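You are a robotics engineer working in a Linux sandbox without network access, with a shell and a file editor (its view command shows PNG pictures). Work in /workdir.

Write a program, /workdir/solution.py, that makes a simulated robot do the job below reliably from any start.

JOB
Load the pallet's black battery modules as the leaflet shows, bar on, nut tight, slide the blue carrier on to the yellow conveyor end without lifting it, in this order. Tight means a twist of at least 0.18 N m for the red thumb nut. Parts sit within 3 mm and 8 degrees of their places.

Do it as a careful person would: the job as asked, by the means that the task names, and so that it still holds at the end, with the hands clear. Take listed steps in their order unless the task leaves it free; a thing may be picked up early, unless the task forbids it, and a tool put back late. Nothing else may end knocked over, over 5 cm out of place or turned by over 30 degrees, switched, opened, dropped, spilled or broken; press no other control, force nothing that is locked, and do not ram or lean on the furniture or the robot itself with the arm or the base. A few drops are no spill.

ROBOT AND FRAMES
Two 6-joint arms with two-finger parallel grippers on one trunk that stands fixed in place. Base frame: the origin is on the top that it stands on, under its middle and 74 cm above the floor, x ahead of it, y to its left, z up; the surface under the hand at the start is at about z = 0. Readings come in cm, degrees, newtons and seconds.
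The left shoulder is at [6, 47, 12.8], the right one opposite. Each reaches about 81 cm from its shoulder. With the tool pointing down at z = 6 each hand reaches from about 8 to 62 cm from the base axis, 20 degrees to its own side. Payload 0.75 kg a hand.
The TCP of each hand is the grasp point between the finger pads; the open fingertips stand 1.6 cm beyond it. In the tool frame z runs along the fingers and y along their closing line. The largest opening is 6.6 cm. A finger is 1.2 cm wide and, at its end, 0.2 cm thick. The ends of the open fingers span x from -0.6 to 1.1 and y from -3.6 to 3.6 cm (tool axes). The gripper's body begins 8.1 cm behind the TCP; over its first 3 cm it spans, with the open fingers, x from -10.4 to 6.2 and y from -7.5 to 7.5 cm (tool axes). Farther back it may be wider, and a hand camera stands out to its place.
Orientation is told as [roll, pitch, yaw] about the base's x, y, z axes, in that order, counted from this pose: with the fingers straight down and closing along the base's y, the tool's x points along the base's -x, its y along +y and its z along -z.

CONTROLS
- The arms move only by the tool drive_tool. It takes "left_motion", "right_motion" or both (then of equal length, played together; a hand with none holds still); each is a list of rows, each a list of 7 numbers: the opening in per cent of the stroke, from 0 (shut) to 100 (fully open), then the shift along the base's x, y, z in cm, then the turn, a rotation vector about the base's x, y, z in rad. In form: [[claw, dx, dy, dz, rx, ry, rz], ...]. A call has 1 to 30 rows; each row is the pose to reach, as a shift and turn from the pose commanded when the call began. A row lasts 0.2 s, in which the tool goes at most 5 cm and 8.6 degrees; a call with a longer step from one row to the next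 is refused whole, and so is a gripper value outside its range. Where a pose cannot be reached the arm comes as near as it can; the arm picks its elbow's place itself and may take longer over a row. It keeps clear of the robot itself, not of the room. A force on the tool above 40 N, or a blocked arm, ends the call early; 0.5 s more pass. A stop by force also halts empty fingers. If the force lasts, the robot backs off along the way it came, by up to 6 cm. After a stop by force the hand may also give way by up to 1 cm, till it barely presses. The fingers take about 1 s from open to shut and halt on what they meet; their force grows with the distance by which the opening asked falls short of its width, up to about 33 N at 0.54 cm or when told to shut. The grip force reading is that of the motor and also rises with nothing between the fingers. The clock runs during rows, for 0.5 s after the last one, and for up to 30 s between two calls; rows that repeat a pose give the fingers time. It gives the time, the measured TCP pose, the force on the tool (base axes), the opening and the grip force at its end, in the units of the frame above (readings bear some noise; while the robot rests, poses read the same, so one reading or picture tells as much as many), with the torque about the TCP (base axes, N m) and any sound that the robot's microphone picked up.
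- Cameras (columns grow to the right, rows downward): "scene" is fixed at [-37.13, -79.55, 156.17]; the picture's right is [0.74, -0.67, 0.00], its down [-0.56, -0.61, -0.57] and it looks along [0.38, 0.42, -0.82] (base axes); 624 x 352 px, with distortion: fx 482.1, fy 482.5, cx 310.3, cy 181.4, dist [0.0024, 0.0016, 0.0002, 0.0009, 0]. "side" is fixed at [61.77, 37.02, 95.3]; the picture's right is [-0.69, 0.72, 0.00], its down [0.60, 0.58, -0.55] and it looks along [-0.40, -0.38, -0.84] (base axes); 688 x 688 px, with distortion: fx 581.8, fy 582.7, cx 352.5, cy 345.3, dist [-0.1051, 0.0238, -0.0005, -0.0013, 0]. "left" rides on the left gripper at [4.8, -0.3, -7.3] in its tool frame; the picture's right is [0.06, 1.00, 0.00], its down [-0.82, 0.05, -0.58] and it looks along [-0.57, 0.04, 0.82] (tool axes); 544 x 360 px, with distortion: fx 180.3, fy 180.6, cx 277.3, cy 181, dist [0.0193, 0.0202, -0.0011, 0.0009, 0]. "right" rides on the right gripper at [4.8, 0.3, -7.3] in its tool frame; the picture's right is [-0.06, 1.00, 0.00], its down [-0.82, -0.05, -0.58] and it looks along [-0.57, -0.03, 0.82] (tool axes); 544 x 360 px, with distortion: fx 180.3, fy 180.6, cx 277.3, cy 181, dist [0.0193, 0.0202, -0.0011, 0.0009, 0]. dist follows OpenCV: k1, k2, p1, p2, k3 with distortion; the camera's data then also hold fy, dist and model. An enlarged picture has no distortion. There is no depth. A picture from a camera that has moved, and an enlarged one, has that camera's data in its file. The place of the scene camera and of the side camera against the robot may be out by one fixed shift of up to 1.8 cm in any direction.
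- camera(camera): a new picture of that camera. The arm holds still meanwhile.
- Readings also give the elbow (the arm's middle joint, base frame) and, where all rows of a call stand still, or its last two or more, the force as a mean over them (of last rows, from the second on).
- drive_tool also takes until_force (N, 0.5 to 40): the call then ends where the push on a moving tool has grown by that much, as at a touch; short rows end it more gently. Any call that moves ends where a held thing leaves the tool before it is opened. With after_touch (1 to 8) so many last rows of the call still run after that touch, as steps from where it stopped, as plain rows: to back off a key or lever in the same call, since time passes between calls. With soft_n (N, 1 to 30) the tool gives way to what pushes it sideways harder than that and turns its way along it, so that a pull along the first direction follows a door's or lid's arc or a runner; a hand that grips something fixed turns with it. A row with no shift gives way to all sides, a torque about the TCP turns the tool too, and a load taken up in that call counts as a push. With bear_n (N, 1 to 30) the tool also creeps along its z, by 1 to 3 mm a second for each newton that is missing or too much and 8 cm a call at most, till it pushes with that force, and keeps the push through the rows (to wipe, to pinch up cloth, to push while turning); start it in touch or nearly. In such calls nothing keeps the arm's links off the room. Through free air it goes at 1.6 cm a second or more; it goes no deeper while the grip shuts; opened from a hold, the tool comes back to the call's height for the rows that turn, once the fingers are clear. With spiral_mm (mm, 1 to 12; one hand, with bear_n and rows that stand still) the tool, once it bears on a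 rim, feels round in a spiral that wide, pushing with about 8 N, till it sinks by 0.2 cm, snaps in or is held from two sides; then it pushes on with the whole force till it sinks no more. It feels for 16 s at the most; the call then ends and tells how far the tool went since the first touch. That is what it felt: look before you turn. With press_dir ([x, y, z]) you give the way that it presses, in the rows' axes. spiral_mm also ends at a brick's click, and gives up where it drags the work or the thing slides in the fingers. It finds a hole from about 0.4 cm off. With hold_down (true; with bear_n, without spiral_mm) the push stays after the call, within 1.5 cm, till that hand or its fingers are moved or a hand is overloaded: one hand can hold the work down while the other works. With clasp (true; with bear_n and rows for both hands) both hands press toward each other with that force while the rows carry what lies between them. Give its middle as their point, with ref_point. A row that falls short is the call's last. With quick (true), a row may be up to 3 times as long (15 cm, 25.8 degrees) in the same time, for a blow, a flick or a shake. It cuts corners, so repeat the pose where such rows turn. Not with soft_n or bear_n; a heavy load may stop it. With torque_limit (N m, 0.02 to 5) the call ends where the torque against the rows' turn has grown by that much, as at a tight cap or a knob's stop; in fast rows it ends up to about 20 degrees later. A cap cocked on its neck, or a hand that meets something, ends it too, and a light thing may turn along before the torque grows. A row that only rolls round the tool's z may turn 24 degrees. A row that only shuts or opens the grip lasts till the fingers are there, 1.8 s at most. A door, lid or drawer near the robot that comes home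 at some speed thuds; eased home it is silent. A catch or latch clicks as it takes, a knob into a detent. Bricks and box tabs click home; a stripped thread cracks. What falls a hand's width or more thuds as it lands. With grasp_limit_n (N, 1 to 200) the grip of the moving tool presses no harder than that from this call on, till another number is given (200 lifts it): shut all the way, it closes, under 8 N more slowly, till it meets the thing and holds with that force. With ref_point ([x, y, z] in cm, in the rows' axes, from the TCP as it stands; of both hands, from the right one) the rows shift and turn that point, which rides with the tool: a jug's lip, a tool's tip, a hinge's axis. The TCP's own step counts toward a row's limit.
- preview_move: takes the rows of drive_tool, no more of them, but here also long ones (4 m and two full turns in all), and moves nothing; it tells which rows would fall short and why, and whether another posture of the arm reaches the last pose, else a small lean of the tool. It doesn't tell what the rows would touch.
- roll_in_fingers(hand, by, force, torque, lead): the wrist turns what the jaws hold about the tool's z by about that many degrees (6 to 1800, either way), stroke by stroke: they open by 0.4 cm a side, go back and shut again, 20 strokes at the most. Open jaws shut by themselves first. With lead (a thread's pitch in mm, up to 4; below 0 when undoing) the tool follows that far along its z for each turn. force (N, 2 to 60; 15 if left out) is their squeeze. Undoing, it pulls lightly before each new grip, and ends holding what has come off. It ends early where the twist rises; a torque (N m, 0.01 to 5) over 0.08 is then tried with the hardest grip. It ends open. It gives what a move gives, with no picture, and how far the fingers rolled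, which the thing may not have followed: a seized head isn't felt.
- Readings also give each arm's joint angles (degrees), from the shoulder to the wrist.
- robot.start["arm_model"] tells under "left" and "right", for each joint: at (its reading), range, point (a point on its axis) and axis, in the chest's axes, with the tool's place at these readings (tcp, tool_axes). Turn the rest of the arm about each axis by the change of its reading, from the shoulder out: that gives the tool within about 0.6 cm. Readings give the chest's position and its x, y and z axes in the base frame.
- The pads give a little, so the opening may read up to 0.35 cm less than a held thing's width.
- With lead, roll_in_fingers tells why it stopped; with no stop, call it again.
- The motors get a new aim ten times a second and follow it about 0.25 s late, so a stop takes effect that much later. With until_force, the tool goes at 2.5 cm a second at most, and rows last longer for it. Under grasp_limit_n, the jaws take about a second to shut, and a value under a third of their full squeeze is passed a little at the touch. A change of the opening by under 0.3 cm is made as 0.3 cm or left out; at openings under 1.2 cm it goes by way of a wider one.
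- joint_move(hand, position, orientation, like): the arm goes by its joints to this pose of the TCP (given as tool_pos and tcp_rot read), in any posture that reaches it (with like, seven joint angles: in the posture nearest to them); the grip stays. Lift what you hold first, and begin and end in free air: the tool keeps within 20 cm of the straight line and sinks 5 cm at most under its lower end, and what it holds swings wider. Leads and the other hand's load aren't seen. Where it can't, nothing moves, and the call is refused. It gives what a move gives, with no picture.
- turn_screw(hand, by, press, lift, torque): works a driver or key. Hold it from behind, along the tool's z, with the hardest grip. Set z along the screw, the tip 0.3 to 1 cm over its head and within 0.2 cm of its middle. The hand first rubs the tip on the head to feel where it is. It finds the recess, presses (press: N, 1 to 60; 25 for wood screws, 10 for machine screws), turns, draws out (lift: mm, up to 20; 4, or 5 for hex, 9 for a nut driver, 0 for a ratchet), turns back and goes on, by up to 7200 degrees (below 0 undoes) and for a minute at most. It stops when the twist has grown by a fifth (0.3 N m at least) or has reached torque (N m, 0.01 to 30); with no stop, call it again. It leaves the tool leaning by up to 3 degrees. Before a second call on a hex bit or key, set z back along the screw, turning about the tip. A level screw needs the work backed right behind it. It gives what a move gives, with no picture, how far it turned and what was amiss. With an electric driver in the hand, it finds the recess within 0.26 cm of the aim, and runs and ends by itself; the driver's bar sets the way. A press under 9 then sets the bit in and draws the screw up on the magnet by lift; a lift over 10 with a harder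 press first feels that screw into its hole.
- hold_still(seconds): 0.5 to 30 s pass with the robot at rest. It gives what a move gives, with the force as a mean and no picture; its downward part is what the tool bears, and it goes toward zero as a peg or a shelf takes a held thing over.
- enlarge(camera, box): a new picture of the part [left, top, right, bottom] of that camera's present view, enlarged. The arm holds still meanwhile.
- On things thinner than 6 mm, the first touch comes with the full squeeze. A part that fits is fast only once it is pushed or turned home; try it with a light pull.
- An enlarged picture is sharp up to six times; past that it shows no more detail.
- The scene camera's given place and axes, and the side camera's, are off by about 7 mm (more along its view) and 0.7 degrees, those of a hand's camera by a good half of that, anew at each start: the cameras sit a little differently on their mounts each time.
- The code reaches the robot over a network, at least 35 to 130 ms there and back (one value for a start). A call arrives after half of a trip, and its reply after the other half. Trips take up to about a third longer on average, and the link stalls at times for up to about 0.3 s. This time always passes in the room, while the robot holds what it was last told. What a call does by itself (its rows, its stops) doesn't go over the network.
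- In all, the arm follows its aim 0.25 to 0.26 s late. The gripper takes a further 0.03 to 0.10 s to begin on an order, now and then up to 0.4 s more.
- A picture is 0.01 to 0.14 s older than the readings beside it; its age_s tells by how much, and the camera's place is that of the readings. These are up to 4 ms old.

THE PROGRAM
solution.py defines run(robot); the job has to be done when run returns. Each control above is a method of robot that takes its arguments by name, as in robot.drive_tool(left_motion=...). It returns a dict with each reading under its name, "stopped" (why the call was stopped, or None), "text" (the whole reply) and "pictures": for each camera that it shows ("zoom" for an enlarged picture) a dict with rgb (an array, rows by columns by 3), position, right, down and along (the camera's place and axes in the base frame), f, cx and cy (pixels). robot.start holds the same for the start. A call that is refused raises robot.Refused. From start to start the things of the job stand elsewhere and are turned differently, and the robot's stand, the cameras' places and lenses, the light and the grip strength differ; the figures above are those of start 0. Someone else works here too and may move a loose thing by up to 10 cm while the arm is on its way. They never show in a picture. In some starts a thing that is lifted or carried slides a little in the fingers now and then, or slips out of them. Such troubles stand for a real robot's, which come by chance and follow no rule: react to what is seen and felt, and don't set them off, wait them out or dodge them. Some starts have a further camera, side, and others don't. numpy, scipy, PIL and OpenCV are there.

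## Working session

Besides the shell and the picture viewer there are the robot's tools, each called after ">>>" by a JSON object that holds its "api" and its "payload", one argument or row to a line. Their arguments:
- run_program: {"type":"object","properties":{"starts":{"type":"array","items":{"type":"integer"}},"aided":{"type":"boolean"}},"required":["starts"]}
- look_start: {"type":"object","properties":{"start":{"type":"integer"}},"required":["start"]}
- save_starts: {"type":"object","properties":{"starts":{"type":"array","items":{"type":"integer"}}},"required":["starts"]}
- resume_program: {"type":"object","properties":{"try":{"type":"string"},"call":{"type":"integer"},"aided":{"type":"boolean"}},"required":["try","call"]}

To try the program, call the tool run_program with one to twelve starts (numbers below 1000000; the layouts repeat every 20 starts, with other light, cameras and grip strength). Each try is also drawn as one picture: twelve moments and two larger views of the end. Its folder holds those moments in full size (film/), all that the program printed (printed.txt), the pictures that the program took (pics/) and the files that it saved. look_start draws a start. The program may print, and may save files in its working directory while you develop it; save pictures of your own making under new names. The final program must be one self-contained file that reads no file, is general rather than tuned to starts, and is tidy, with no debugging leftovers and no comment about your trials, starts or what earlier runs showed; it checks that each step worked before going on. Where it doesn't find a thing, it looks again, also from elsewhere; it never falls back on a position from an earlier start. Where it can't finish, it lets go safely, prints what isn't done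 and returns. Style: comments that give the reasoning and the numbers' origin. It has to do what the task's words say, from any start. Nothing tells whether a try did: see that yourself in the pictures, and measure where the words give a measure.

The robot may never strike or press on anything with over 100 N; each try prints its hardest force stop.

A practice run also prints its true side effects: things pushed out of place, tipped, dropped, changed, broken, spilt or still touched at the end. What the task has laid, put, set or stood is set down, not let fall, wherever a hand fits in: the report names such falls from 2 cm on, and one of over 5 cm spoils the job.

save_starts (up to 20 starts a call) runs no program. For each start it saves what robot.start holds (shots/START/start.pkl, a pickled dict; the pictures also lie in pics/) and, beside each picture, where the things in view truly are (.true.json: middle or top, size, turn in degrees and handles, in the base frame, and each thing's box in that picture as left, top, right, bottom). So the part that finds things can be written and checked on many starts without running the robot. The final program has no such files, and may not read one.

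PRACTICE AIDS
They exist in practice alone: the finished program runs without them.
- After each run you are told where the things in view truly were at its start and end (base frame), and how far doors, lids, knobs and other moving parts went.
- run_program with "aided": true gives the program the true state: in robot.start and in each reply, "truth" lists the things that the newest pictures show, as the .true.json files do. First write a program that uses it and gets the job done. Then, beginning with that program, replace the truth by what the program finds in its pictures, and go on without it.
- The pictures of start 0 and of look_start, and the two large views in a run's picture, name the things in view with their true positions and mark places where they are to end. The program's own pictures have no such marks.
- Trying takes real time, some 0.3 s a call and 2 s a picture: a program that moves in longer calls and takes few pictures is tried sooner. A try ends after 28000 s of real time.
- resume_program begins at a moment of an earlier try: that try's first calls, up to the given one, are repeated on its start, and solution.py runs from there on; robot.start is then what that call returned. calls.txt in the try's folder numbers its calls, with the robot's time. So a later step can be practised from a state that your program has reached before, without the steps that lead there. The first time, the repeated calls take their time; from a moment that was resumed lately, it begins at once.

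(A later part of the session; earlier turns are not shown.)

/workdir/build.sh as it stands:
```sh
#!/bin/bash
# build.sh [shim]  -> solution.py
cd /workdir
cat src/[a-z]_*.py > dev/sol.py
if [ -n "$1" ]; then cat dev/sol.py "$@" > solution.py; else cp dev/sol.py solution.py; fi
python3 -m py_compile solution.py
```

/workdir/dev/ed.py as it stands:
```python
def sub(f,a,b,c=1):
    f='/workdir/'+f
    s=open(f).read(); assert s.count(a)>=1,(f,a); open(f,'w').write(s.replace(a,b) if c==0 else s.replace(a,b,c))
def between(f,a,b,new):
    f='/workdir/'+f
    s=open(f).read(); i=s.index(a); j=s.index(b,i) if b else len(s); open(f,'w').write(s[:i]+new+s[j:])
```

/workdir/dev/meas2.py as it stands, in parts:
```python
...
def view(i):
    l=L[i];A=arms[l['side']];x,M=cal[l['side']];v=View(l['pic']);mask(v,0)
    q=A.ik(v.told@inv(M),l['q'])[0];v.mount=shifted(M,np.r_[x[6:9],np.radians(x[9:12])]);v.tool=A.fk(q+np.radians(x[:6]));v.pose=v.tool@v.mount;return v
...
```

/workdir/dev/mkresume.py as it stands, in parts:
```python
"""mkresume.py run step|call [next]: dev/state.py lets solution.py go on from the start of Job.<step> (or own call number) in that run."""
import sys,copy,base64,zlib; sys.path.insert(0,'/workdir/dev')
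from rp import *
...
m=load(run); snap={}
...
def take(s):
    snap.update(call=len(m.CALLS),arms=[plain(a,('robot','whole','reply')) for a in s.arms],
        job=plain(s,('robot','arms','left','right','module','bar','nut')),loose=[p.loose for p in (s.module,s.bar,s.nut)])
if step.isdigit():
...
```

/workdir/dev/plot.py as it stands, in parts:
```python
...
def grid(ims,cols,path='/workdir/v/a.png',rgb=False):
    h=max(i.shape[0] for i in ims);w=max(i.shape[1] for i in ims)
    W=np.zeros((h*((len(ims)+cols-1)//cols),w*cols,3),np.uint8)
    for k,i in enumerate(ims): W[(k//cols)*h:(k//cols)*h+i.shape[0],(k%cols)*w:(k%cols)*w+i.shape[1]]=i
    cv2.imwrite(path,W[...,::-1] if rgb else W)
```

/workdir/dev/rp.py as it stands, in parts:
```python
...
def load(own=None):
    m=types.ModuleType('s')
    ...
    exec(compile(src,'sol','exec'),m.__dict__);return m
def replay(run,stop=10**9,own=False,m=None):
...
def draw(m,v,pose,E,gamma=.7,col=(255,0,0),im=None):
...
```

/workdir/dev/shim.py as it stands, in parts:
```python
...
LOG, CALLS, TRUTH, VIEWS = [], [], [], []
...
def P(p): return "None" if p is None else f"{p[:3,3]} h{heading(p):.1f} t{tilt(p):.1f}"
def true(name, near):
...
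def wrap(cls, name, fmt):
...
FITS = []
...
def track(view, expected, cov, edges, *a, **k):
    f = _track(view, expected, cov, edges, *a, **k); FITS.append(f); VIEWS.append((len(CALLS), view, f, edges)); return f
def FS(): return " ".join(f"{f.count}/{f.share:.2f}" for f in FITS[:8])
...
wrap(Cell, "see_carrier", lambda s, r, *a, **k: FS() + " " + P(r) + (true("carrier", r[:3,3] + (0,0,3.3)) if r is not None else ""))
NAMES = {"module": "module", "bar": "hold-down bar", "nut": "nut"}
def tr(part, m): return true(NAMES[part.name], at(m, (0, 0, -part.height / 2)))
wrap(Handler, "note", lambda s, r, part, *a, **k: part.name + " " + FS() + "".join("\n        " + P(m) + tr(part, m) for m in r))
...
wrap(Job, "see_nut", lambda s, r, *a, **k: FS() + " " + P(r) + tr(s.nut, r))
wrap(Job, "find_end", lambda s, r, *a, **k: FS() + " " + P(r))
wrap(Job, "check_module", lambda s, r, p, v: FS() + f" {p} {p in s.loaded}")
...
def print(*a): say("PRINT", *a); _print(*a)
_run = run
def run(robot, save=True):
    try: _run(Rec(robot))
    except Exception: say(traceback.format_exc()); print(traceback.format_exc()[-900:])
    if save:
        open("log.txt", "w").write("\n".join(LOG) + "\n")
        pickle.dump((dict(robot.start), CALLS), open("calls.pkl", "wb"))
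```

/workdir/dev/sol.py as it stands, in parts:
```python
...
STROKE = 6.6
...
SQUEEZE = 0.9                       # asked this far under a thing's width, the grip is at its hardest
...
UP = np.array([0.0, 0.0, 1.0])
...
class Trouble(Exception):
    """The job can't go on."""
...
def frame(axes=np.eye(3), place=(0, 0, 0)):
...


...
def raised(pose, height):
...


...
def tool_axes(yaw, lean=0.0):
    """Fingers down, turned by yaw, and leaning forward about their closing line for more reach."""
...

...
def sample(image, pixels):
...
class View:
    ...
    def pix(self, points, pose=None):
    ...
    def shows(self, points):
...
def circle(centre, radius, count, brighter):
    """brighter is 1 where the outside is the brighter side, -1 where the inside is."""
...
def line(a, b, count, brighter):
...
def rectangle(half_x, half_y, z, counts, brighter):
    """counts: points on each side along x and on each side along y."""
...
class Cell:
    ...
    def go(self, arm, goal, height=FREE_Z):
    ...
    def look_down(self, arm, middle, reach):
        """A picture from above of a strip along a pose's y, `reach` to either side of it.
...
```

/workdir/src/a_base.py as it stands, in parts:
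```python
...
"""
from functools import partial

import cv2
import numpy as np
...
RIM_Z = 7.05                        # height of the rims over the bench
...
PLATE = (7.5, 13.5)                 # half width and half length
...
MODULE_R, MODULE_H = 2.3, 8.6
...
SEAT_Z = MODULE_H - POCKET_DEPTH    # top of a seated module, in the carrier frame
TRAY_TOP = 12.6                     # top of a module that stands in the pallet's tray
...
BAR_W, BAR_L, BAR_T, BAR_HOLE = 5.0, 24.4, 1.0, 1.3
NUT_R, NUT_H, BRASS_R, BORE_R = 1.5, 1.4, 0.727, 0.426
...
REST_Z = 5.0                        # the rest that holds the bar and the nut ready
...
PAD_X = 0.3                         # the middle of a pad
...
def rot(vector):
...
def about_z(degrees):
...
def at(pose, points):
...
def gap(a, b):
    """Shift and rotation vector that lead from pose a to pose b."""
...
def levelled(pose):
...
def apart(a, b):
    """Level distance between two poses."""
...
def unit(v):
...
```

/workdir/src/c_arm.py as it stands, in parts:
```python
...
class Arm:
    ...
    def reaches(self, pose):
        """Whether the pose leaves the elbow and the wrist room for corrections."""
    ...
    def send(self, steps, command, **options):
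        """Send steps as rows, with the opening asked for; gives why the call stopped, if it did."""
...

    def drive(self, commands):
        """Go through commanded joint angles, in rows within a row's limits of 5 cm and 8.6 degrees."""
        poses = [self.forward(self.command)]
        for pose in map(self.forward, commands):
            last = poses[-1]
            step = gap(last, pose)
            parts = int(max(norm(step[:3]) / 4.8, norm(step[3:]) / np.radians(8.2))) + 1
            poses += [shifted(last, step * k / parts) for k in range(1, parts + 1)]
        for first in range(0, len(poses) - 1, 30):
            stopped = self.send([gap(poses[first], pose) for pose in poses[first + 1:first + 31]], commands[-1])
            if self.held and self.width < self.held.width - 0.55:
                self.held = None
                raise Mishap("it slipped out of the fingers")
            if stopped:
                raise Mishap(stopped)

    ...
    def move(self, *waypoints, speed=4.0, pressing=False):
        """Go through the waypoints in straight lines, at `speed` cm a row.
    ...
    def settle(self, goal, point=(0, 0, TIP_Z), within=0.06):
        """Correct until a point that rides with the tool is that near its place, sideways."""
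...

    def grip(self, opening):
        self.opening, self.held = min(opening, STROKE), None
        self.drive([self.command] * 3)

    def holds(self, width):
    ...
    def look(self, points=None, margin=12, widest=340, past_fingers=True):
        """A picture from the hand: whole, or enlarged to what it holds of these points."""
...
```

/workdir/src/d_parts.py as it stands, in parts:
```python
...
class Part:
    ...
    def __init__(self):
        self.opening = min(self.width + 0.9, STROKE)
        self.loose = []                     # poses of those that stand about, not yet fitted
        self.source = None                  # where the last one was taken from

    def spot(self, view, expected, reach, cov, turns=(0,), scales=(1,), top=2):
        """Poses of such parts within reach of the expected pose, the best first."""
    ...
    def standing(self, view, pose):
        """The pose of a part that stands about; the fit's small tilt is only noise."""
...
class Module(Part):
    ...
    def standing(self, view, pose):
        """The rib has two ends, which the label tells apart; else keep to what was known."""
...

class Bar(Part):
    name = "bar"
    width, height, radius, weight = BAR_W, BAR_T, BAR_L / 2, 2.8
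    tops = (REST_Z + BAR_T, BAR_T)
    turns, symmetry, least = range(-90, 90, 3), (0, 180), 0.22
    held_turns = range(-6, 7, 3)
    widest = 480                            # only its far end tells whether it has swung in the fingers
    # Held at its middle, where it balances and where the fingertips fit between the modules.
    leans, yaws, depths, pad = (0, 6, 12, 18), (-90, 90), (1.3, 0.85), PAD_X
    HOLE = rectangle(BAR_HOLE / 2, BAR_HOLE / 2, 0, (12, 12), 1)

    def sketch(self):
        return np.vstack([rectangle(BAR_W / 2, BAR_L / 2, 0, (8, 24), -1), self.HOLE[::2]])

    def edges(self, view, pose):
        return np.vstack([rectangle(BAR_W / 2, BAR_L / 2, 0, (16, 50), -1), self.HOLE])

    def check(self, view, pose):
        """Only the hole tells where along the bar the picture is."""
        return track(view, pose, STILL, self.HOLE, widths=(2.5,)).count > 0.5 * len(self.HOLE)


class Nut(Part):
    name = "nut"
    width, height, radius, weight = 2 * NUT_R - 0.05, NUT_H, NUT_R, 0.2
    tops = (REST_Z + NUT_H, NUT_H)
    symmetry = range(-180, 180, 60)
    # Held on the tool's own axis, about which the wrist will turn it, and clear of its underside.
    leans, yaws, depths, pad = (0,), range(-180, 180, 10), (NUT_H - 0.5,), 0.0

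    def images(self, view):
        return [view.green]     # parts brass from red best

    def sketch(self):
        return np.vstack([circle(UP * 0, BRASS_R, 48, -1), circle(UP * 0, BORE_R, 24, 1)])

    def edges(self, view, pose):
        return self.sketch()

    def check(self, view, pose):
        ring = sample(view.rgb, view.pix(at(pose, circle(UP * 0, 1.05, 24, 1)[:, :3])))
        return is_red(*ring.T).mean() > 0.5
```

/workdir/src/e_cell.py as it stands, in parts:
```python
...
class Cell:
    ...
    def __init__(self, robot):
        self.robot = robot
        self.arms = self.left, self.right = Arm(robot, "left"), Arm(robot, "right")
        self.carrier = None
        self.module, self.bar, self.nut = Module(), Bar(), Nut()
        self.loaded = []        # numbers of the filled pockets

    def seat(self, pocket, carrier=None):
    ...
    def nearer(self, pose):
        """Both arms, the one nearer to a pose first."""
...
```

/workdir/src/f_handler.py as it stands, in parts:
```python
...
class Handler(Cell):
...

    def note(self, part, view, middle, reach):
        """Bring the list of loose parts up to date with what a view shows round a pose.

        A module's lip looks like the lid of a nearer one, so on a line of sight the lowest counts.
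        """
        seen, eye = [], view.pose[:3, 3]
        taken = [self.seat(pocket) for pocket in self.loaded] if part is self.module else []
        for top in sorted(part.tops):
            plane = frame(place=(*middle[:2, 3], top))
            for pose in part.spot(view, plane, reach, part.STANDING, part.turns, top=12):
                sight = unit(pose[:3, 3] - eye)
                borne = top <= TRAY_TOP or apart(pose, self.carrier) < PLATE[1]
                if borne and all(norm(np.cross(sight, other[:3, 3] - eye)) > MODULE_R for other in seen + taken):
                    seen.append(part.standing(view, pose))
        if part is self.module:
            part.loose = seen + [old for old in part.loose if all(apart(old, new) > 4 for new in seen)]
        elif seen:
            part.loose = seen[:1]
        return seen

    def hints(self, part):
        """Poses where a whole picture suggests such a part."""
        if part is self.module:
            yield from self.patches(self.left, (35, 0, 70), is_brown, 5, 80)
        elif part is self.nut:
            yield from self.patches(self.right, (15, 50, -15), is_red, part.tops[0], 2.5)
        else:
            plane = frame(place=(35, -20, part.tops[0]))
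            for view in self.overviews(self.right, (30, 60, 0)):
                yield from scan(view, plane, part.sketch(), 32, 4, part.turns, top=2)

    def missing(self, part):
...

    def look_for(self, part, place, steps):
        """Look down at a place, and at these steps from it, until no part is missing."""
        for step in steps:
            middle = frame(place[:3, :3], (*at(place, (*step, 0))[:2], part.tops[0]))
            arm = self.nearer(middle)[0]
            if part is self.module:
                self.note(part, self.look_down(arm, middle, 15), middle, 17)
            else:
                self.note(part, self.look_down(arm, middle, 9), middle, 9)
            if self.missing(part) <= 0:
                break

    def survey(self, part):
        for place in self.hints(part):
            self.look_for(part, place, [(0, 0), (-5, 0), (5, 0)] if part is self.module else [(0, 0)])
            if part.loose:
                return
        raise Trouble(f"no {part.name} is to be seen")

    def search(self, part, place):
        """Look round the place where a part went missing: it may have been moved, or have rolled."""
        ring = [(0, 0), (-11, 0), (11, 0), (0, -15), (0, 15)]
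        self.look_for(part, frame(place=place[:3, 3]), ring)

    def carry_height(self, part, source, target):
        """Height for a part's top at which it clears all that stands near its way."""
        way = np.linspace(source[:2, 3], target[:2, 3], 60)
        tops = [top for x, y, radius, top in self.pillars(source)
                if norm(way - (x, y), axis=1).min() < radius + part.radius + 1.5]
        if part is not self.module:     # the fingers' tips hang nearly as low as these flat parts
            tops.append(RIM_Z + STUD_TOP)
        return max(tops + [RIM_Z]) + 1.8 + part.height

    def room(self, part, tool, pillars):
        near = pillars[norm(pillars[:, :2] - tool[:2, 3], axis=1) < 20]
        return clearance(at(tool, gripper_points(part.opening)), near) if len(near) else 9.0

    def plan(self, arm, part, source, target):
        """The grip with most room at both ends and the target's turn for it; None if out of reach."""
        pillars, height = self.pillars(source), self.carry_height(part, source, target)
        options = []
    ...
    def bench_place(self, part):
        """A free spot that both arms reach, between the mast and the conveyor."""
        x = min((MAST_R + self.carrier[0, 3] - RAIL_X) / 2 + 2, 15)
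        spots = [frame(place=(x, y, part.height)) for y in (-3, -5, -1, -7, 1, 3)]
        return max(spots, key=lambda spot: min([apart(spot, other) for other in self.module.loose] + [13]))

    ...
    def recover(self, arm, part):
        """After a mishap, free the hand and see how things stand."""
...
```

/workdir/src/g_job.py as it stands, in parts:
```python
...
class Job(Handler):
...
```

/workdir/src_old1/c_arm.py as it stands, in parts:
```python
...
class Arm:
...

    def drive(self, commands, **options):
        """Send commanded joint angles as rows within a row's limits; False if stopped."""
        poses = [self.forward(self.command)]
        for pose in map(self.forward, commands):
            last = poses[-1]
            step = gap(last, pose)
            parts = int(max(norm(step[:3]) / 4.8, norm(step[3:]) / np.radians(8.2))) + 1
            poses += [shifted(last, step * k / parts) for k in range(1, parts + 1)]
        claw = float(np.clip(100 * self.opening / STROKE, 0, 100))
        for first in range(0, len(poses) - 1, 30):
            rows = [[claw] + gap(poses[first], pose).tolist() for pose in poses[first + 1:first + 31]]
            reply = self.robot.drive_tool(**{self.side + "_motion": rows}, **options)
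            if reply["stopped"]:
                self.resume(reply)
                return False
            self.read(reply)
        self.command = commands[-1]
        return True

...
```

View /workdir/v/a.png

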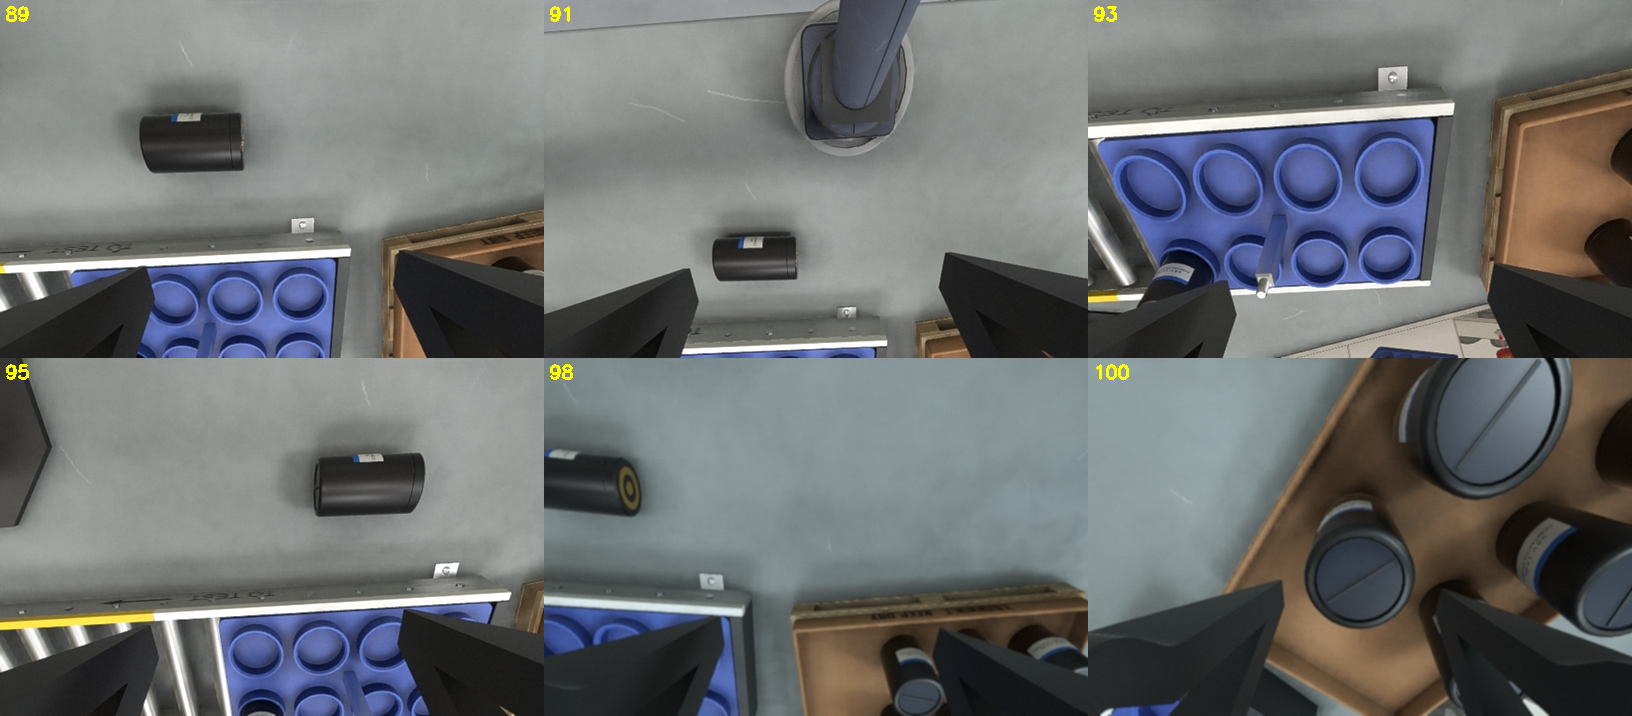

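```bash
cd /workdir; python3 dev/mkresume.py 016_start72 84 load_modules; cat > dev/exp.py <<'E'

def T(s, arm, tag):
    arm.look()
    c = [t for t in TRUTH if "module" in t["name"] and t["centre"][1] < 3 and t["centre"][0] < 22]
    print(tag, P(arm.pose), arm.width, arm.reply[arm.side + "_finger_force"], [(t["centre"], t["yaw"], t["tilt"]) for t in c])
    return c[0]
def experiment(s):
    arm = s.right
    arm.grip(STROKE)
    s.look_down(arm, frame(place=(14.6, -9.9, 2.3)), 10)
    t = T(s, arm, "lying"); print(t)
    c = np.array(t["centre"]) + (-0.1, -0.2, 0.15)
    a = np.array([0, -1.0, 0])
    g = c + a * 3.0
    tool = frame(tool_axes(90), g + UP * 0.6)
    arm.opening = 5.8
    s.go(arm, raised(tool, 5)); arm.look(); arm.move(tool); arm.settle(tool, within=0.2)
    T(s, arm, "at")
    arm.grip(4.6 - SQUEEZE); T(s, arm, "gripped")
    arm.move(raised(arm.pose, 3), speed=1.5); T(s, arm, "up3")
    arm.move(raised(arm.pose, 5), speed=1.5); T(s, arm, "up8")
    for n in (15, 10, 7, 5):
        arm.send([np.zeros(6)] * 5, arm.command, grasp_limit_n=n); T(s, arm, f"limit {n}")
    raise Trouble("experiment")
Job.load_modules = experiment
Job.withdraw = lambda s: None
E
./build.sh dev/shim.py dev/state.py dev/exp.py; python3 -c "
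import sys; sys.path.insert(0,'dev')
from rp import *
import glob
ims=[cv2.resize(cv2.imread(f),(312,176)) for f in sorted(glob.glob('shots/*/pics/*scene.png'))[:20]]
grid(ims,5)"
```

```text
Calibrated on 10 pictures, with a misfit of 0.7 sigma.
The module: it slipped out of the fingers.
resume at call 84
```

>>> {"api": "resume_program", "payload": {
  "try": "016_start72",
  "call": 84,
  "aided": true
}}

```text
start 72: the program ran to its end; ended at 148 s after 24 calls; force stops 0; side effects: compact is still touched; picture: runs/017_start72/film.png
truly, at the start (base frame, cm): compact battery module middle [35.4, 36.0, 8.3], turned -98.0 degrees; compact battery module middle [36.4, 29.3, 8.3], turned -50.0 degrees; compact battery module middle [37.2, 22.6, 8.3], turned -117.0 degrees; compact battery module middle [38.1, 15.8, 8.3], turned -85.0 degrees; compact battery module middle [26.5, 34.7, 8.3], turned -67.0 degrees; compact battery module middle [27.4, 27.9, 8.3], turned -77.0 degrees; compact battery module middle [28.5, 21.3, 8.3], turned -99.0 degrees; compact battery module middle [29.6, 14.5, 8.3], turned -109.0 degrees; hold-down bar middle [49.8, -37.9, 5.5], turned -99.0 degrees; red thumb nut middle [47.2, -54.1, 5.7], turned -99.0 degrees; blue carrier middle [32.5, -10.2, 10.4], turned -90.0 degrees; shallow cardboard tray middle [32.4, 25.3, 5.0], turned -82.0 degrees; quarter pallet middle [32.4, 25.3, 1.8], turned -82.0 degrees; conveyor roller middle [32.5, -24.3, 3.0], turned to 0.0 degrees (shut 0.0, open 360.0); conveyor roller middle [32.5, -29.3, 3.0], turned to 0.0 degrees (shut 0.0, open 360.0); conveyor roller middle [32.5, -34.4, 3.0], turned to 0.0 degrees (shut 0.0, open 360.0)
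truly, at the end (base frame, cm): compact battery module middle [35.4, 36.0, 8.3], turned -98.0 degrees; compact battery module middle [36.4, 29.3, 8.3], turned -50.0 degrees; compact battery module middle [37.2, 22.6, 8.3], turned -117.0 degrees; compact battery module middle [14.6, -9.5, 8.7], turned -67.0 degrees; compact battery module middle [26.5, 34.7, 8.3], turned -67.0 degrees; compact battery module middle [27.4, 27.9, 8.3], turned -77.0 degrees; compact battery module middle [28.5, 21.3, 8.3], turned -99.0 degrees; compact battery module middle [36.7, -20.0, 9.7], turned -90.0 degrees; hold-down bar middle [49.8, -37.9, 5.5], turned -99.0 degrees; red thumb nut middle [47.2, -54.1, 5.7], turned -99.0 degrees; blue carrier middle [32.5, -10.1, 10.4], turned -90.0 degrees; conveyor roller middle [32.5, -29.3, 3.0], turned to 0.0 degrees (shut 0.0, open 360.0); shallow cardboard tray middle [32.4, 25.3, 5.0], turned -82.0 degrees; conveyor roller middle [32.5, -34.4, 3.0], turned to 0.0 degrees (shut 0.0, open 360.0); quarter pallet middle [32.4, 25.3, 1.8], turned -82.0 degrees; conveyor roller middle [32.5, -39.4, 3.0], turned to 0.0 degrees (shut 0.0, open 360.0)
truly, parts that move: conveyor roller turns from 0 (shut) to 360 (open) degrees: 0 at the start, 0 to 0 on the way, 0 at the end; conveyor roller turns from 0 (shut) to 360 (open) degrees: 0 at the start, 0 to 0 on the way, 0 at the end; conveyor roller turns from 0 (shut) to 360 (open) degrees: 0 at the start, 0 to 0 on the way, 0 at the end; conveyor roller turns from 0 (shut) to 360 (open) degrees: 0 at the start, 0 to 0 on the way, 0 at the end; conveyor roller turns from 0 (shut) to 360 (open) degrees: 0 at the start, 0 to 0 on the way, 0 at the end; conveyor roller turns from 0 (shut) to 360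 (open) degrees: 0 at the start, 0 to 0 on the way, 0 at the end
lying [12.22 -9.82 30.19] h0.3 t0.5 6.58 0.1 [([14.7, -9.4, 2.3], -1.0, 90)]
{'name': 'compact battery module', 'centre': [14.7, -9.4, 2.3], 'size': [4.6, 4.6, 8.6], 'yaw': -1.0, 'tilt': 90, 'foot_top_z': [-0.4, 5.0]}
at [ 14.42 -12.69   3.1 ] h90.2 t0.2 5.8 0.1 [([14.7, -9.4, 2.3], -1.0, 90)]
gripped [ 14.43 -12.71   2.95] h90.1 t0.1 4.47 32.5 [([14.8, -9.4, 2.3], -1.0, 90)]
up3 [ 14.42 -12.72   5.83] h90.0 t0.5 4.47 32.5 [([14.7, -9.4, 5.1], -3.0, 90)]
up8 [ 14.36 -12.7   10.91] h90.1 t0.5 4.47 33.1 [([14.6, -9.4, 10.2], -3.0, 90)]
limit 15 [ 14.35 -12.65  11.07] h90.1 t0.4 4.47 17.4 [([14.6, -9.3, 10.4], -3.0, 90)]
limit 10 [ 14.35 -12.62  11.13] h90.1 t0.3 4.49 10.4 [([14.5, -9.3, 9.6], -44.0, 77)]
limit 7 [ 14.36 -12.59  11.17] h90.0 t0.2 4.49 7.1 [([14.5, -9.6, 8.7], -67.0, 60)]
limit 5 [ 14.36 -12.56  11.21] h90.0 t0.2 4.49 6.6 [([14.6, -9.5, 8.7], -67.0, 60)]
Stopped: experiment. Not done: loading the modules, putting the bar on, tightening the nut, sliding the carrier.
```

View /workdir/v/a.png

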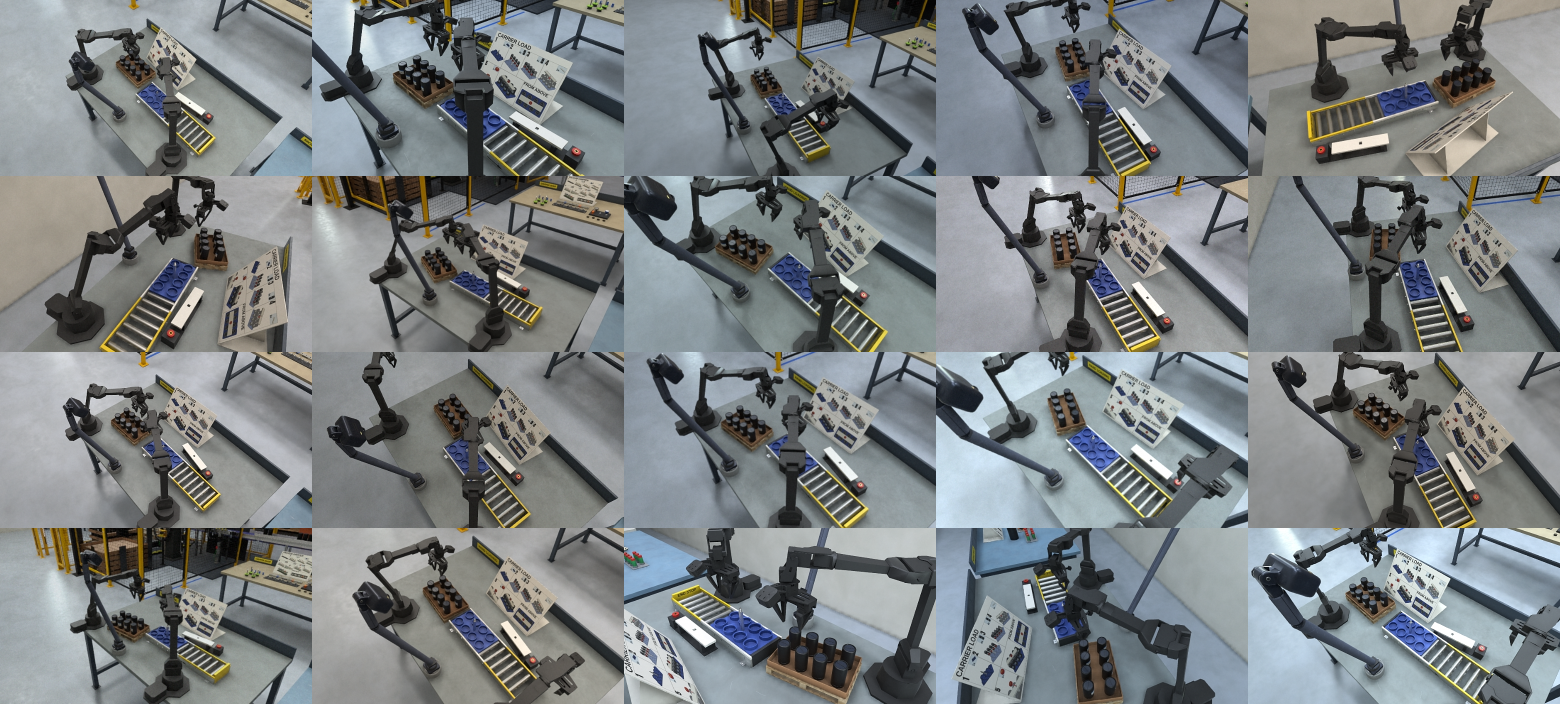

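```bash
cd /workdir; python3 - <<'E'
import sys; sys.path.insert(0,'dev')
from ed import *
sub('src/d_parts.py','class Bar(Part):','''class Fallen(Part):
    """A module that lies on its side. Its frame: at its middle, z up, y along it toward the lid."""
    name = "fallen module"
    width, height, radius, weight = 2 * MODULE_R, MODULE_R, MODULE_H / 2, 2.8
    tops = (MODULE_R, TRAY_TOP - MODULE_H + MODULE_R)
    turns, sure = range(-90, 90, 6), 0.6    # its label and its shadow blur some of the outline

    def sketch(self):
        return rectangle(MODULE_R, MODULE_H / 2, 0, (10, 18), 1)

    def edges(self, view, pose):
        """Its outline: the lines where the sight grazes it, and the ends' edges between them."""
        eye = view.eye(pose)
        toward = unit(eye * [1, 0, 1])
        rise = MODULE_R / norm(eye[[0, 2]])
        edges = []
        for side in (-1, 1):
            end = np.array([0, side * MODULE_H / 2, 0])
            out = rise * toward + side * np.sqrt(1 - rise ** 2) * np.cross(toward, (0, 1, 0))
            edges.append(line(MODULE_R * out - 0.9 * end, MODULE_R * out + 0.9 * end, 24, out))
            # Of an end that faces the camera, the lower half stands against the ground.
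            half = toward * np.sign(MODULE_H / 2 - side * eye[1])
            for angle in np.linspace(-1.1, 1.1, 14):
                out = rot((0, angle, 0)) @ half
                edges.append([[*(end + MODULE_R * out), *np.cross(out, (0, 1, 0)), *end]])
        return np.vstack(edges)

    def check(self, view, pose):
        inside, outside = (np.median(sample(view.grey, view.pix(at(pose, size * self.sketch()[:, :3]))))
                           for size in (0.75, 1.4))
        return inside < 0.65 * outside

    def shows_foot(self, view, pose):
        """Whether the end toward -y shows the brass contact rings of the foot."""
        rings = np.vstack([circle(UP * 0, radius, 24, 1) for radius in np.arange(0.2, 1.9, 0.2)])
        points = at(pose, rings[:, [0, 2, 1]] - (0, MODULE_H / 2, 0))
        red, green, blue = sample(view.rgb, view.pix(points))[view.shows(points)].T
        return ((green > 1.25 * blue + 4) & (green > 0.75 * red)).sum() > 0.15 * len(points)

    def arc(self, pose, axes):
        """The tool's poses that pinch it 1.5 cm from its lid and tip it up about its foot's edge.

        Ever 4 mm more inside the true arc, so that the foot stays down and doesn't slide.
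        """
        edge = np.array([0, -MODULE_H / 2, -MODULE_R])
        lever = np.array([0, MODULE_H - 1.5, MODULE_R + 0.2])
        for part in np.linspace(0, 1, 7):
            pinch = edge + rot((part * np.pi / 2, 0, 0)) @ (lever - (0, 0.4 * part, 0))
            yield pose @ frame(axes, pinch - axes @ (PAD_X, 0, 0))


class Bar(Part):''')
sub('src/d_parts.py','''    tops = (REST_Z + NUT_H, NUT_H)''','''    tops = (REST_Z + NUT_H, NUT_H, RIM_Z + SEAT_Z + BAR_T / 2 + NUT_H)''')
sub('src/e_cell.py','self.module, self.bar, self.nut = Module(), Bar(), Nut()','self.module, self.fallen, self.bar, self.nut = Module(), Fallen(), Bar(), Nut()')
sub('src/c_arm.py','def drive(self, commands):','def drive(self, commands, **options):')
sub('src/c_arm.py','''            stopped = self.send([gap(poses[first], pose) for pose in poses[first + 1:first + 31]], commands[-1])''','''            steps = [gap(poses[first], pose) for pose in poses[first + 1:first + 31]]
            stopped = self.send(steps, commands[-1], **options)''')
sub('src/c_arm.py','''    def grip(self, opening):
        self.opening, self.held = min(opening, STROKE), None
        self.drive([self.command] * 3)''','''    def grip(self, opening, force=200):
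        self.opening, self.held = min(opening, STROKE), None
        self.drive([self.command] * 3, grasp_limit_n=force)''')
between('src/f_handler.py','    def note(self','    def hints(self','''    def note(self, part, view, middle, reach):
        """Bring the list of loose parts up to date with what a view shows round a pose.

        A module's lip looks like the lid of a nearer one, so on a line of sight the lowest counts.
        """
        seen, eye = [], view.pose[:3, 3]
        seats = [self.seat(pocket) for pocket in self.loaded]
        taken = {self.module: seats,
                 self.fallen: [raised(top, -MODULE_H / 2) for top in seats + self.module.loose],
                 self.nut: [], self.bar: []}[part]
        for top in sorted(part.tops):
            plane = frame(place=(*middle[:2, 3], top))
            for pose in part.spot(view, plane, reach, part.STANDING, part.turns, top=12):
                sight = unit(pose[:3, 3] - eye)
                # Only the carrier bears a thing above the tray; a nut on the stud isn't loose.
                borne = top <= TRAY_TOP or 1 < apart(pose, self.carrier) < PLATE[1]
                if borne and all(norm(np.cross(sight, other[:3, 3] - eye)) > MODULE_R for other in seen + taken):
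                    seen.append(part.standing(view, pose))
        if part is self.module:
            part.loose = seen + [old for old in part.loose if all(apart(old, new) > 4 for new in seen)]
        elif seen:
            part.loose = seen[:1]
        return seen

''')
between('src/f_handler.py','    def look_for(self','    def carry_height(self','''    def look_for(self, part, place, steps):
        """Look down at a place, and at these steps from it, until no part is missing."""
        reach = 9 if part in (self.bar, self.nut) else 16
        for step in steps:
            if self.missing(part) <= 0:
                break
            middle = frame(place[:3, :3], (*at(place, (*step, 0))[:2], part.tops[0]))
            self.note(part, self.look_down(self.nearer(middle)[0], middle, min(reach, 15)), middle, reach)

    def survey(self, part):
        for place in list(part.lost):
            self.search(part, place)
        for place in () if part.loose else self.hints(part):
            self.look_for(part, place, [(0, 0), (-5, 0), (5, 0)] if part is self.module else [(0, 0)])
            if part.loose:
                return
            if part is self.module:
                self.search(part, place)
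        if not part.loose:
            raise Trouble(f"no {part.name} is to be seen")

    def search(self, part, place):
        """Look round the place where a part went missing: it may have been moved, or have fallen."""
        ring = [(0, 0), (-11, 0), (11, 0), (0, -15), (0, 15)]
        place = frame(place=place[:3, 3])
        self.look_for(part, place, ring)
        if part is self.module and self.missing(part) > 0:
            self.fallen.loose = []
            self.look_for(self.fallen, place, ring)
            if self.fallen.loose and self.stand_up(self.fallen.loose[0]):
                self.look_for(part, self.fallen.loose.pop(), ring)
        part.lost = [old for old in part.lost if apart(old, place) > 5] + [place] if self.missing(part) > 0 else []

    def stand_up(self, lying):
        """Tip a fallen module on to its foot; False if that can't be done as things stand.

        In a pinch of 5 N it turns between the pads, and the hand can stay upright.
        """
        part = self.fallen
        for turn in (0, 180, None):
            if turn is None:
                return False
            lying = lying @ frame(about_z(turn))
            beyond = lying @ frame(place=(0, -16, 0))
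            if part.shows_foot(self.look_down(self.nearer(beyond)[0], beyond, 21), lying):
                break
        pillars = self.pillars(lying)
        for arm, lean, yaw in product(self.nearer(lying), (0, 12, -12), (90, -90)):
            axes = tool_axes(yaw, lean)
            if all(arm.reaches(pose) and self.room(part, pose, pillars) > 0 for pose in part.arc(lying, axes)):
                break
        else:
            return False
        seen = part.spot(self.look_down(arm, lying, 8), lying, 1.5, part.STANDING)
        arc = list(part.arc(levelled(seen[0]) if seen else lying, axes))
        arm.opening = part.opening
        self.go(arm, raised(arc[0], MODULE_R + 3))
        arm.move(arc[0], speed=1.5)
        arm.settle(arc[0], within=0.2)
        arm.grip(part.width - SQUEEZE, force=5)
        if arm.holds(part.width):
            arm.move(*arc[1:], speed=1.2, pressing=True)
            arm.move(arm.pose, pressing=True)
        arm.grip(STROKE)
        arm.move(raised(arm.pose, 5), speed=2)
        return True

''')
sub('src/f_handler.py','''        return max(spots, key=lambda spot: min([apart(spot, other) for other in self.module.loose] + [13]))''','''        others = self.module.loose + self.fallen.loose
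        return max(spots, key=lambda spot: min([apart(spot, other) for other in others] + [13]))''')
sub('src/d_parts.py','''        self.source = None ''','''        self.lost = []                      # places where one went missing
        self.source = None ''')
sub('src/a_base.py','from functools import partial\n','from functools import partial\nfrom itertools import product\n')
sub('dev/shim.py','NAMES = {"module": "module",','NAMES = {"fallen module": "module", "module": "module",')
sub('dev/shim.py','FITS.append(f); VIEWS.append((len(CALLS), view, f, edges)); return f','FITS.append(f); KEEP and VIEWS.append((len(CALLS), view, f, edges)); return f')
sub('dev/shim.py','def run(robot, save=True):\n','KEEP = True\ndef run(robot, save=True):\n    global KEEP; KEEP = not save\n')
sub('dev/shim.py','wrap(Job, "find_end"','wrap(Fallen, "shows_foot", lambda s, r, *a: str(r))\nwrap(Handler, "stand_up", lambda s, r, *a: str(r))\nwrap(Job, "find_end"')
sub('dev/shim.py','def tr(part, m): return true(NAMES[part.name], at(m, (0, 0, -part.height / 2)))','def tr(part, m): return true(NAMES[part.name], at(m, (0, 0, -part.height / 2 * (part.name != "fallen module"))))')
sub('dev/mkresume.py',"'module','bar','nut'))","'module','bar','nut','fallen'))")
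E
./build.sh dev/shim.py; cat > dev/evf.py <<'E'
"""fallen detection on every look_down-like picture of a run"""
import sys; sys.path.insert(0,'/workdir/dev')
from rp import *
run=sys.argv[1]
o=replay(run,own=True); m=load(); F=m.Fallen(); ims=[]
views={}
for n,v,f,E in o.VIEWS: views[n]=v
for n in map(int,sys.argv[2:]):
    v=views[n]; mid=v.pose[:3,3]+v.pose[:3,2]*(v.pose[2,3]-2.3)/-v.pose[2,2]
    im=None
    for top in F.tops:
        m.FITS.clear()
        r=F.spot(v,m.frame(place=(mid[0],mid[1],top)),22,F.STANDING,F.turns,top=12)
        print(n,top,m.FS(),[(m.P(p),F.shows_foot(v,p),F.shows_foot(v,p@m.frame(m.about_z(180)))) for p in r])
        for p in r: im=draw(m,v,p,F.edges(v,p),im=im,col=(255,0,0) if top<3 else (0,255,0))
    ims.append(im if im is not None else draw(m,v,None,None))
grid(ims,3,rgb=True)
E
python3 dev/evf.py 016_start72 89 91 93 95 98 244 246 250 254 2>&1 | tail -20
```

```text
The module: it slipped out of the fingers.
Stopped: no module is to be seen. Not done: loading the modules, putting the bar on, tightening the nut, sliding the carrier.
89 2.3 50/0.66 39/0.51 33/0.43 31/0.41 27/0.96 26/0.93 31/0.41 31/0.41 []
89 6.3 60/0.79 57/0.75 40/0.53 36/0.47 23/0.92 21/0.84 34/0.45 32/0.42 [('[14.04 -9.6   6.15] h-2.1 t0.1', np.False_, np.False_)]
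91 2.3 62/0.82 46/0.61 46/0.70 31/0.56 31/0.41 28/0.37 28/0.93 28/0.93 [('[14.84 -9.61  2.15] h-2.0 t0.1', np.False_, np.False_)]
91 6.3 57/0.75 50/0.66 48/0.63 40/0.53 28/0.97 28/0.97 47/0.62 35/0.46 [('[13.   -9.52  6.1 ] h-0.5 t0.1', np.False_, np.False_)]
93 2.3 34/0.45 27/0.36 43/0.57 30/0.39 38/0.50 30/0.39 20/0.69 23/0.82 []
93 6.3 35/0.46 28/0.37 29/0.38 1/0.03 35/0.46 26/0.34 41/0.54 37/0.49 []
95 2.3 57/0.75 54/0.71 67/0.88 67/0.88 49/0.80 49/0.80 34/0.81 32/0.76 [('[14.71 -9.54  1.91] h-1.7 t0.0', np.False_, np.False_)]
95 6.3 53/0.70 51/0.67 27/0.36 29/0.69 27/0.63 41/0.54 39/0.51 36/0.67 [('[ 14.03 -10.05   6.31] h-1.9 t0.0', np.False_, np.False_)]
98 2.3 28/0.48 26/0.44 25/0.68 24/0.65 26/0.90 26/0.90 21/0.88 20/0.87 []
98 6.3 28/0.54 28/0.54 26/0.67 26/0.68 27/0.36 24/0.46 24/0.46 25/0.89 []
244 2.3 38/0.50 38/0.50 19/0.56 13/0.38 21/0.75 21/0.70 24/0.32 38/0.50 []
244 6.3 35/0.46 33/0.43 34/0.45 31/0.41 38/0.50 38/0.50 14/0.18 29/0.38 []
246 2.3 27/0.36 24/0.32 33/0.70 32/0.68 27/0.36 30/0.39 26/0.34 33/0.67 []
246 6.3 27/0.36 24/0.32 32/0.70 31/0.67 26/0.34 28/0.37 25/0.81 25/0.81 []
250 2.3 26/0.34 35/0.46 33/0.43 31/0.60 30/0.58 28/0.37 33/0.43 31/0.41 []
250 6.3 24/0.32 28/0.37 32/0.64 31/0.62 28/0.37 24/0.65 24/0.67 22/0.63 []
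254 2.3 43/0.57 42/0.55 42/0.55 39/0.51 35/0.46 30/0.39 35/0.46 33/0.43 []
254 6.3 40/0.53 36/0.47 39/0.51 37/0.49 31/0.41 21/0.28 34/0.57 29/0.48 []
```

View /workdir/v/a.png

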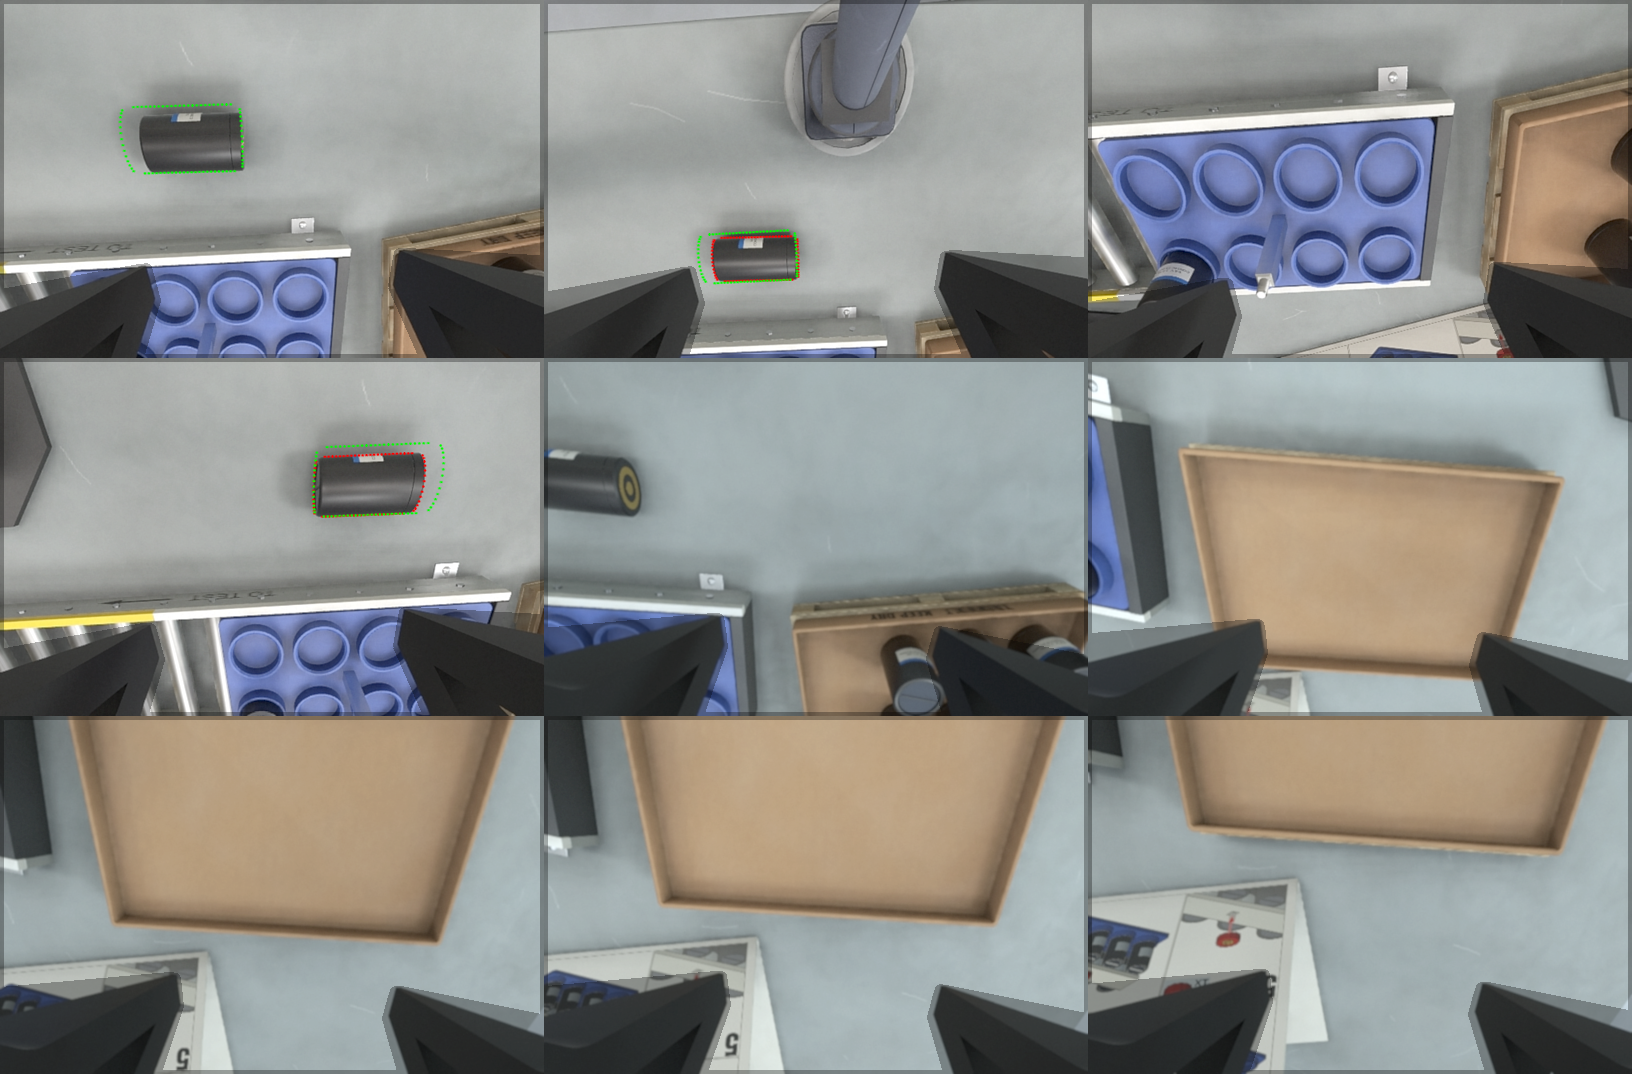

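```bash
cd /workdir; python3 - <<'E'
import sys; sys.path.insert(0,'dev')
from ed import *
sub('src/d_parts.py','''    turns, sure = range(-90, 90, 6), 0.6    # its label and its shadow blur some of the outline

''','''    turns = range(-90, 90, 6)

    def images(self, view):
        """All that is brighter than a shadow is levelled, so that only black outlines are left."""
        return [np.minimum(view.grey, 0.62 * np.median(view.grey))]

''')
between('src/d_parts.py','''    def check(self, view, pose):
        inside, outside''','    def shows_foot','''    def check(self, view, pose):
        """Black just inside the outline, but for its label, and mostly bright just outside."""
        edges = self.edges(view, pose)
        inside, outside = (sample(view.grey, view.pix(at(pose, edges[:, :3] + step * unit(edges[:, 6:]))))
                           < 0.55 * np.median(view.grey) for step in (-0.35, 0.35))
        return inside.mean() > 0.75 and outside.mean() < 0.3

    def standing(self, view, pose):
        height = min(self.tops, key=lambda top: abs(top - pose[2, 3]))
        return raised(levelled(pose), height - pose[2, 3])

''')
sub('src/f_handler.py','''        seen = part.spot(self.look_down(arm, lying, 8), lying, 1.5, part.STANDING)
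        arc = list(part.arc(levelled(seen[0]) if seen else lying, axes))''','''        view = self.look_down(arm, lying, 8)
        for pose in part.spot(view, lying, 1.5, part.STANDING)[:1]:
            lying = part.standing(view, pose)
        arc = list(part.arc(lying, axes))''')
E
./build.sh dev/shim.py; python3 dev/evf.py 016_start72 89 91 93 95 98 100 2>&1 | tail -12; python3 dev/mkresume.py 016_start72 84 load_modules; cat > dev/exp.py <<'E'

def experiment(s):
    s.right.unsure = True
    s.recover(s.right, s.module)
    print([P(p) for p in s.module.loose])
    raise Trouble("experiment")
Job.load_modules = experiment
Job.withdraw = lambda s: None
E
./build.sh dev/shim.py dev/state.py dev/exp.py
```

```text
89 2.3 38/0.50 36/0.47 27/0.90 28/0.93 25/0.71 25/0.71 21/0.47 20/0.44 []
89 6.3 36/0.47 33/0.43 22/0.79 21/0.78 25/0.81 25/0.81 24/0.96 24/0.96 []
91 2.3 37/0.49 37/0.49 33/0.43 32/0.42 8/0.50 8/0.53 19/0.25 10/0.62 []
91 6.3 37/0.49 31/0.41 30/0.39 10/0.71 10/0.71 4/0.27 11/0.14 8/0.11 []
93 2.3 24/0.53 20/0.44 18/0.39 15/0.39 21/0.57 15/0.41 8/0.17 5/0.29 []
93 6.3 26/0.68 22/0.59 18/0.39 15/0.44 14/0.41 17/0.50 15/0.44 22/0.40 []
95 2.3 43/0.57 36/0.47 18/0.69 17/0.63 19/0.73 15/0.58 17/0.77 16/0.73 []
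95 6.3 34/0.45 33/0.43 18/0.90 17/0.85 18/0.90 17/0.85 7/0.25 16/0.70 []
98 2.3 26/0.45 21/0.36 33/0.55 30/0.50 29/0.47 27/0.44 28/0.51 26/0.47 []
98 6.3 32/0.56 30/0.52 26/0.40 21/0.40 21/0.40 20/0.33 26/0.49 25/0.47 []
100 2.3 23/0.56 22/0.54 23/0.34 26/0.74 26/0.72 23/0.88 24/0.89 13/0.25 []
100 6.3 23/0.55 22/0.52 19/0.76 22/0.79 16/1.00 16/1.00 7/0.21 12/0.92 []
Calibrated on 10 pictures, with a misfit of 0.7 sigma.
The module: it slipped out of the fingers.
resume at call 84
```

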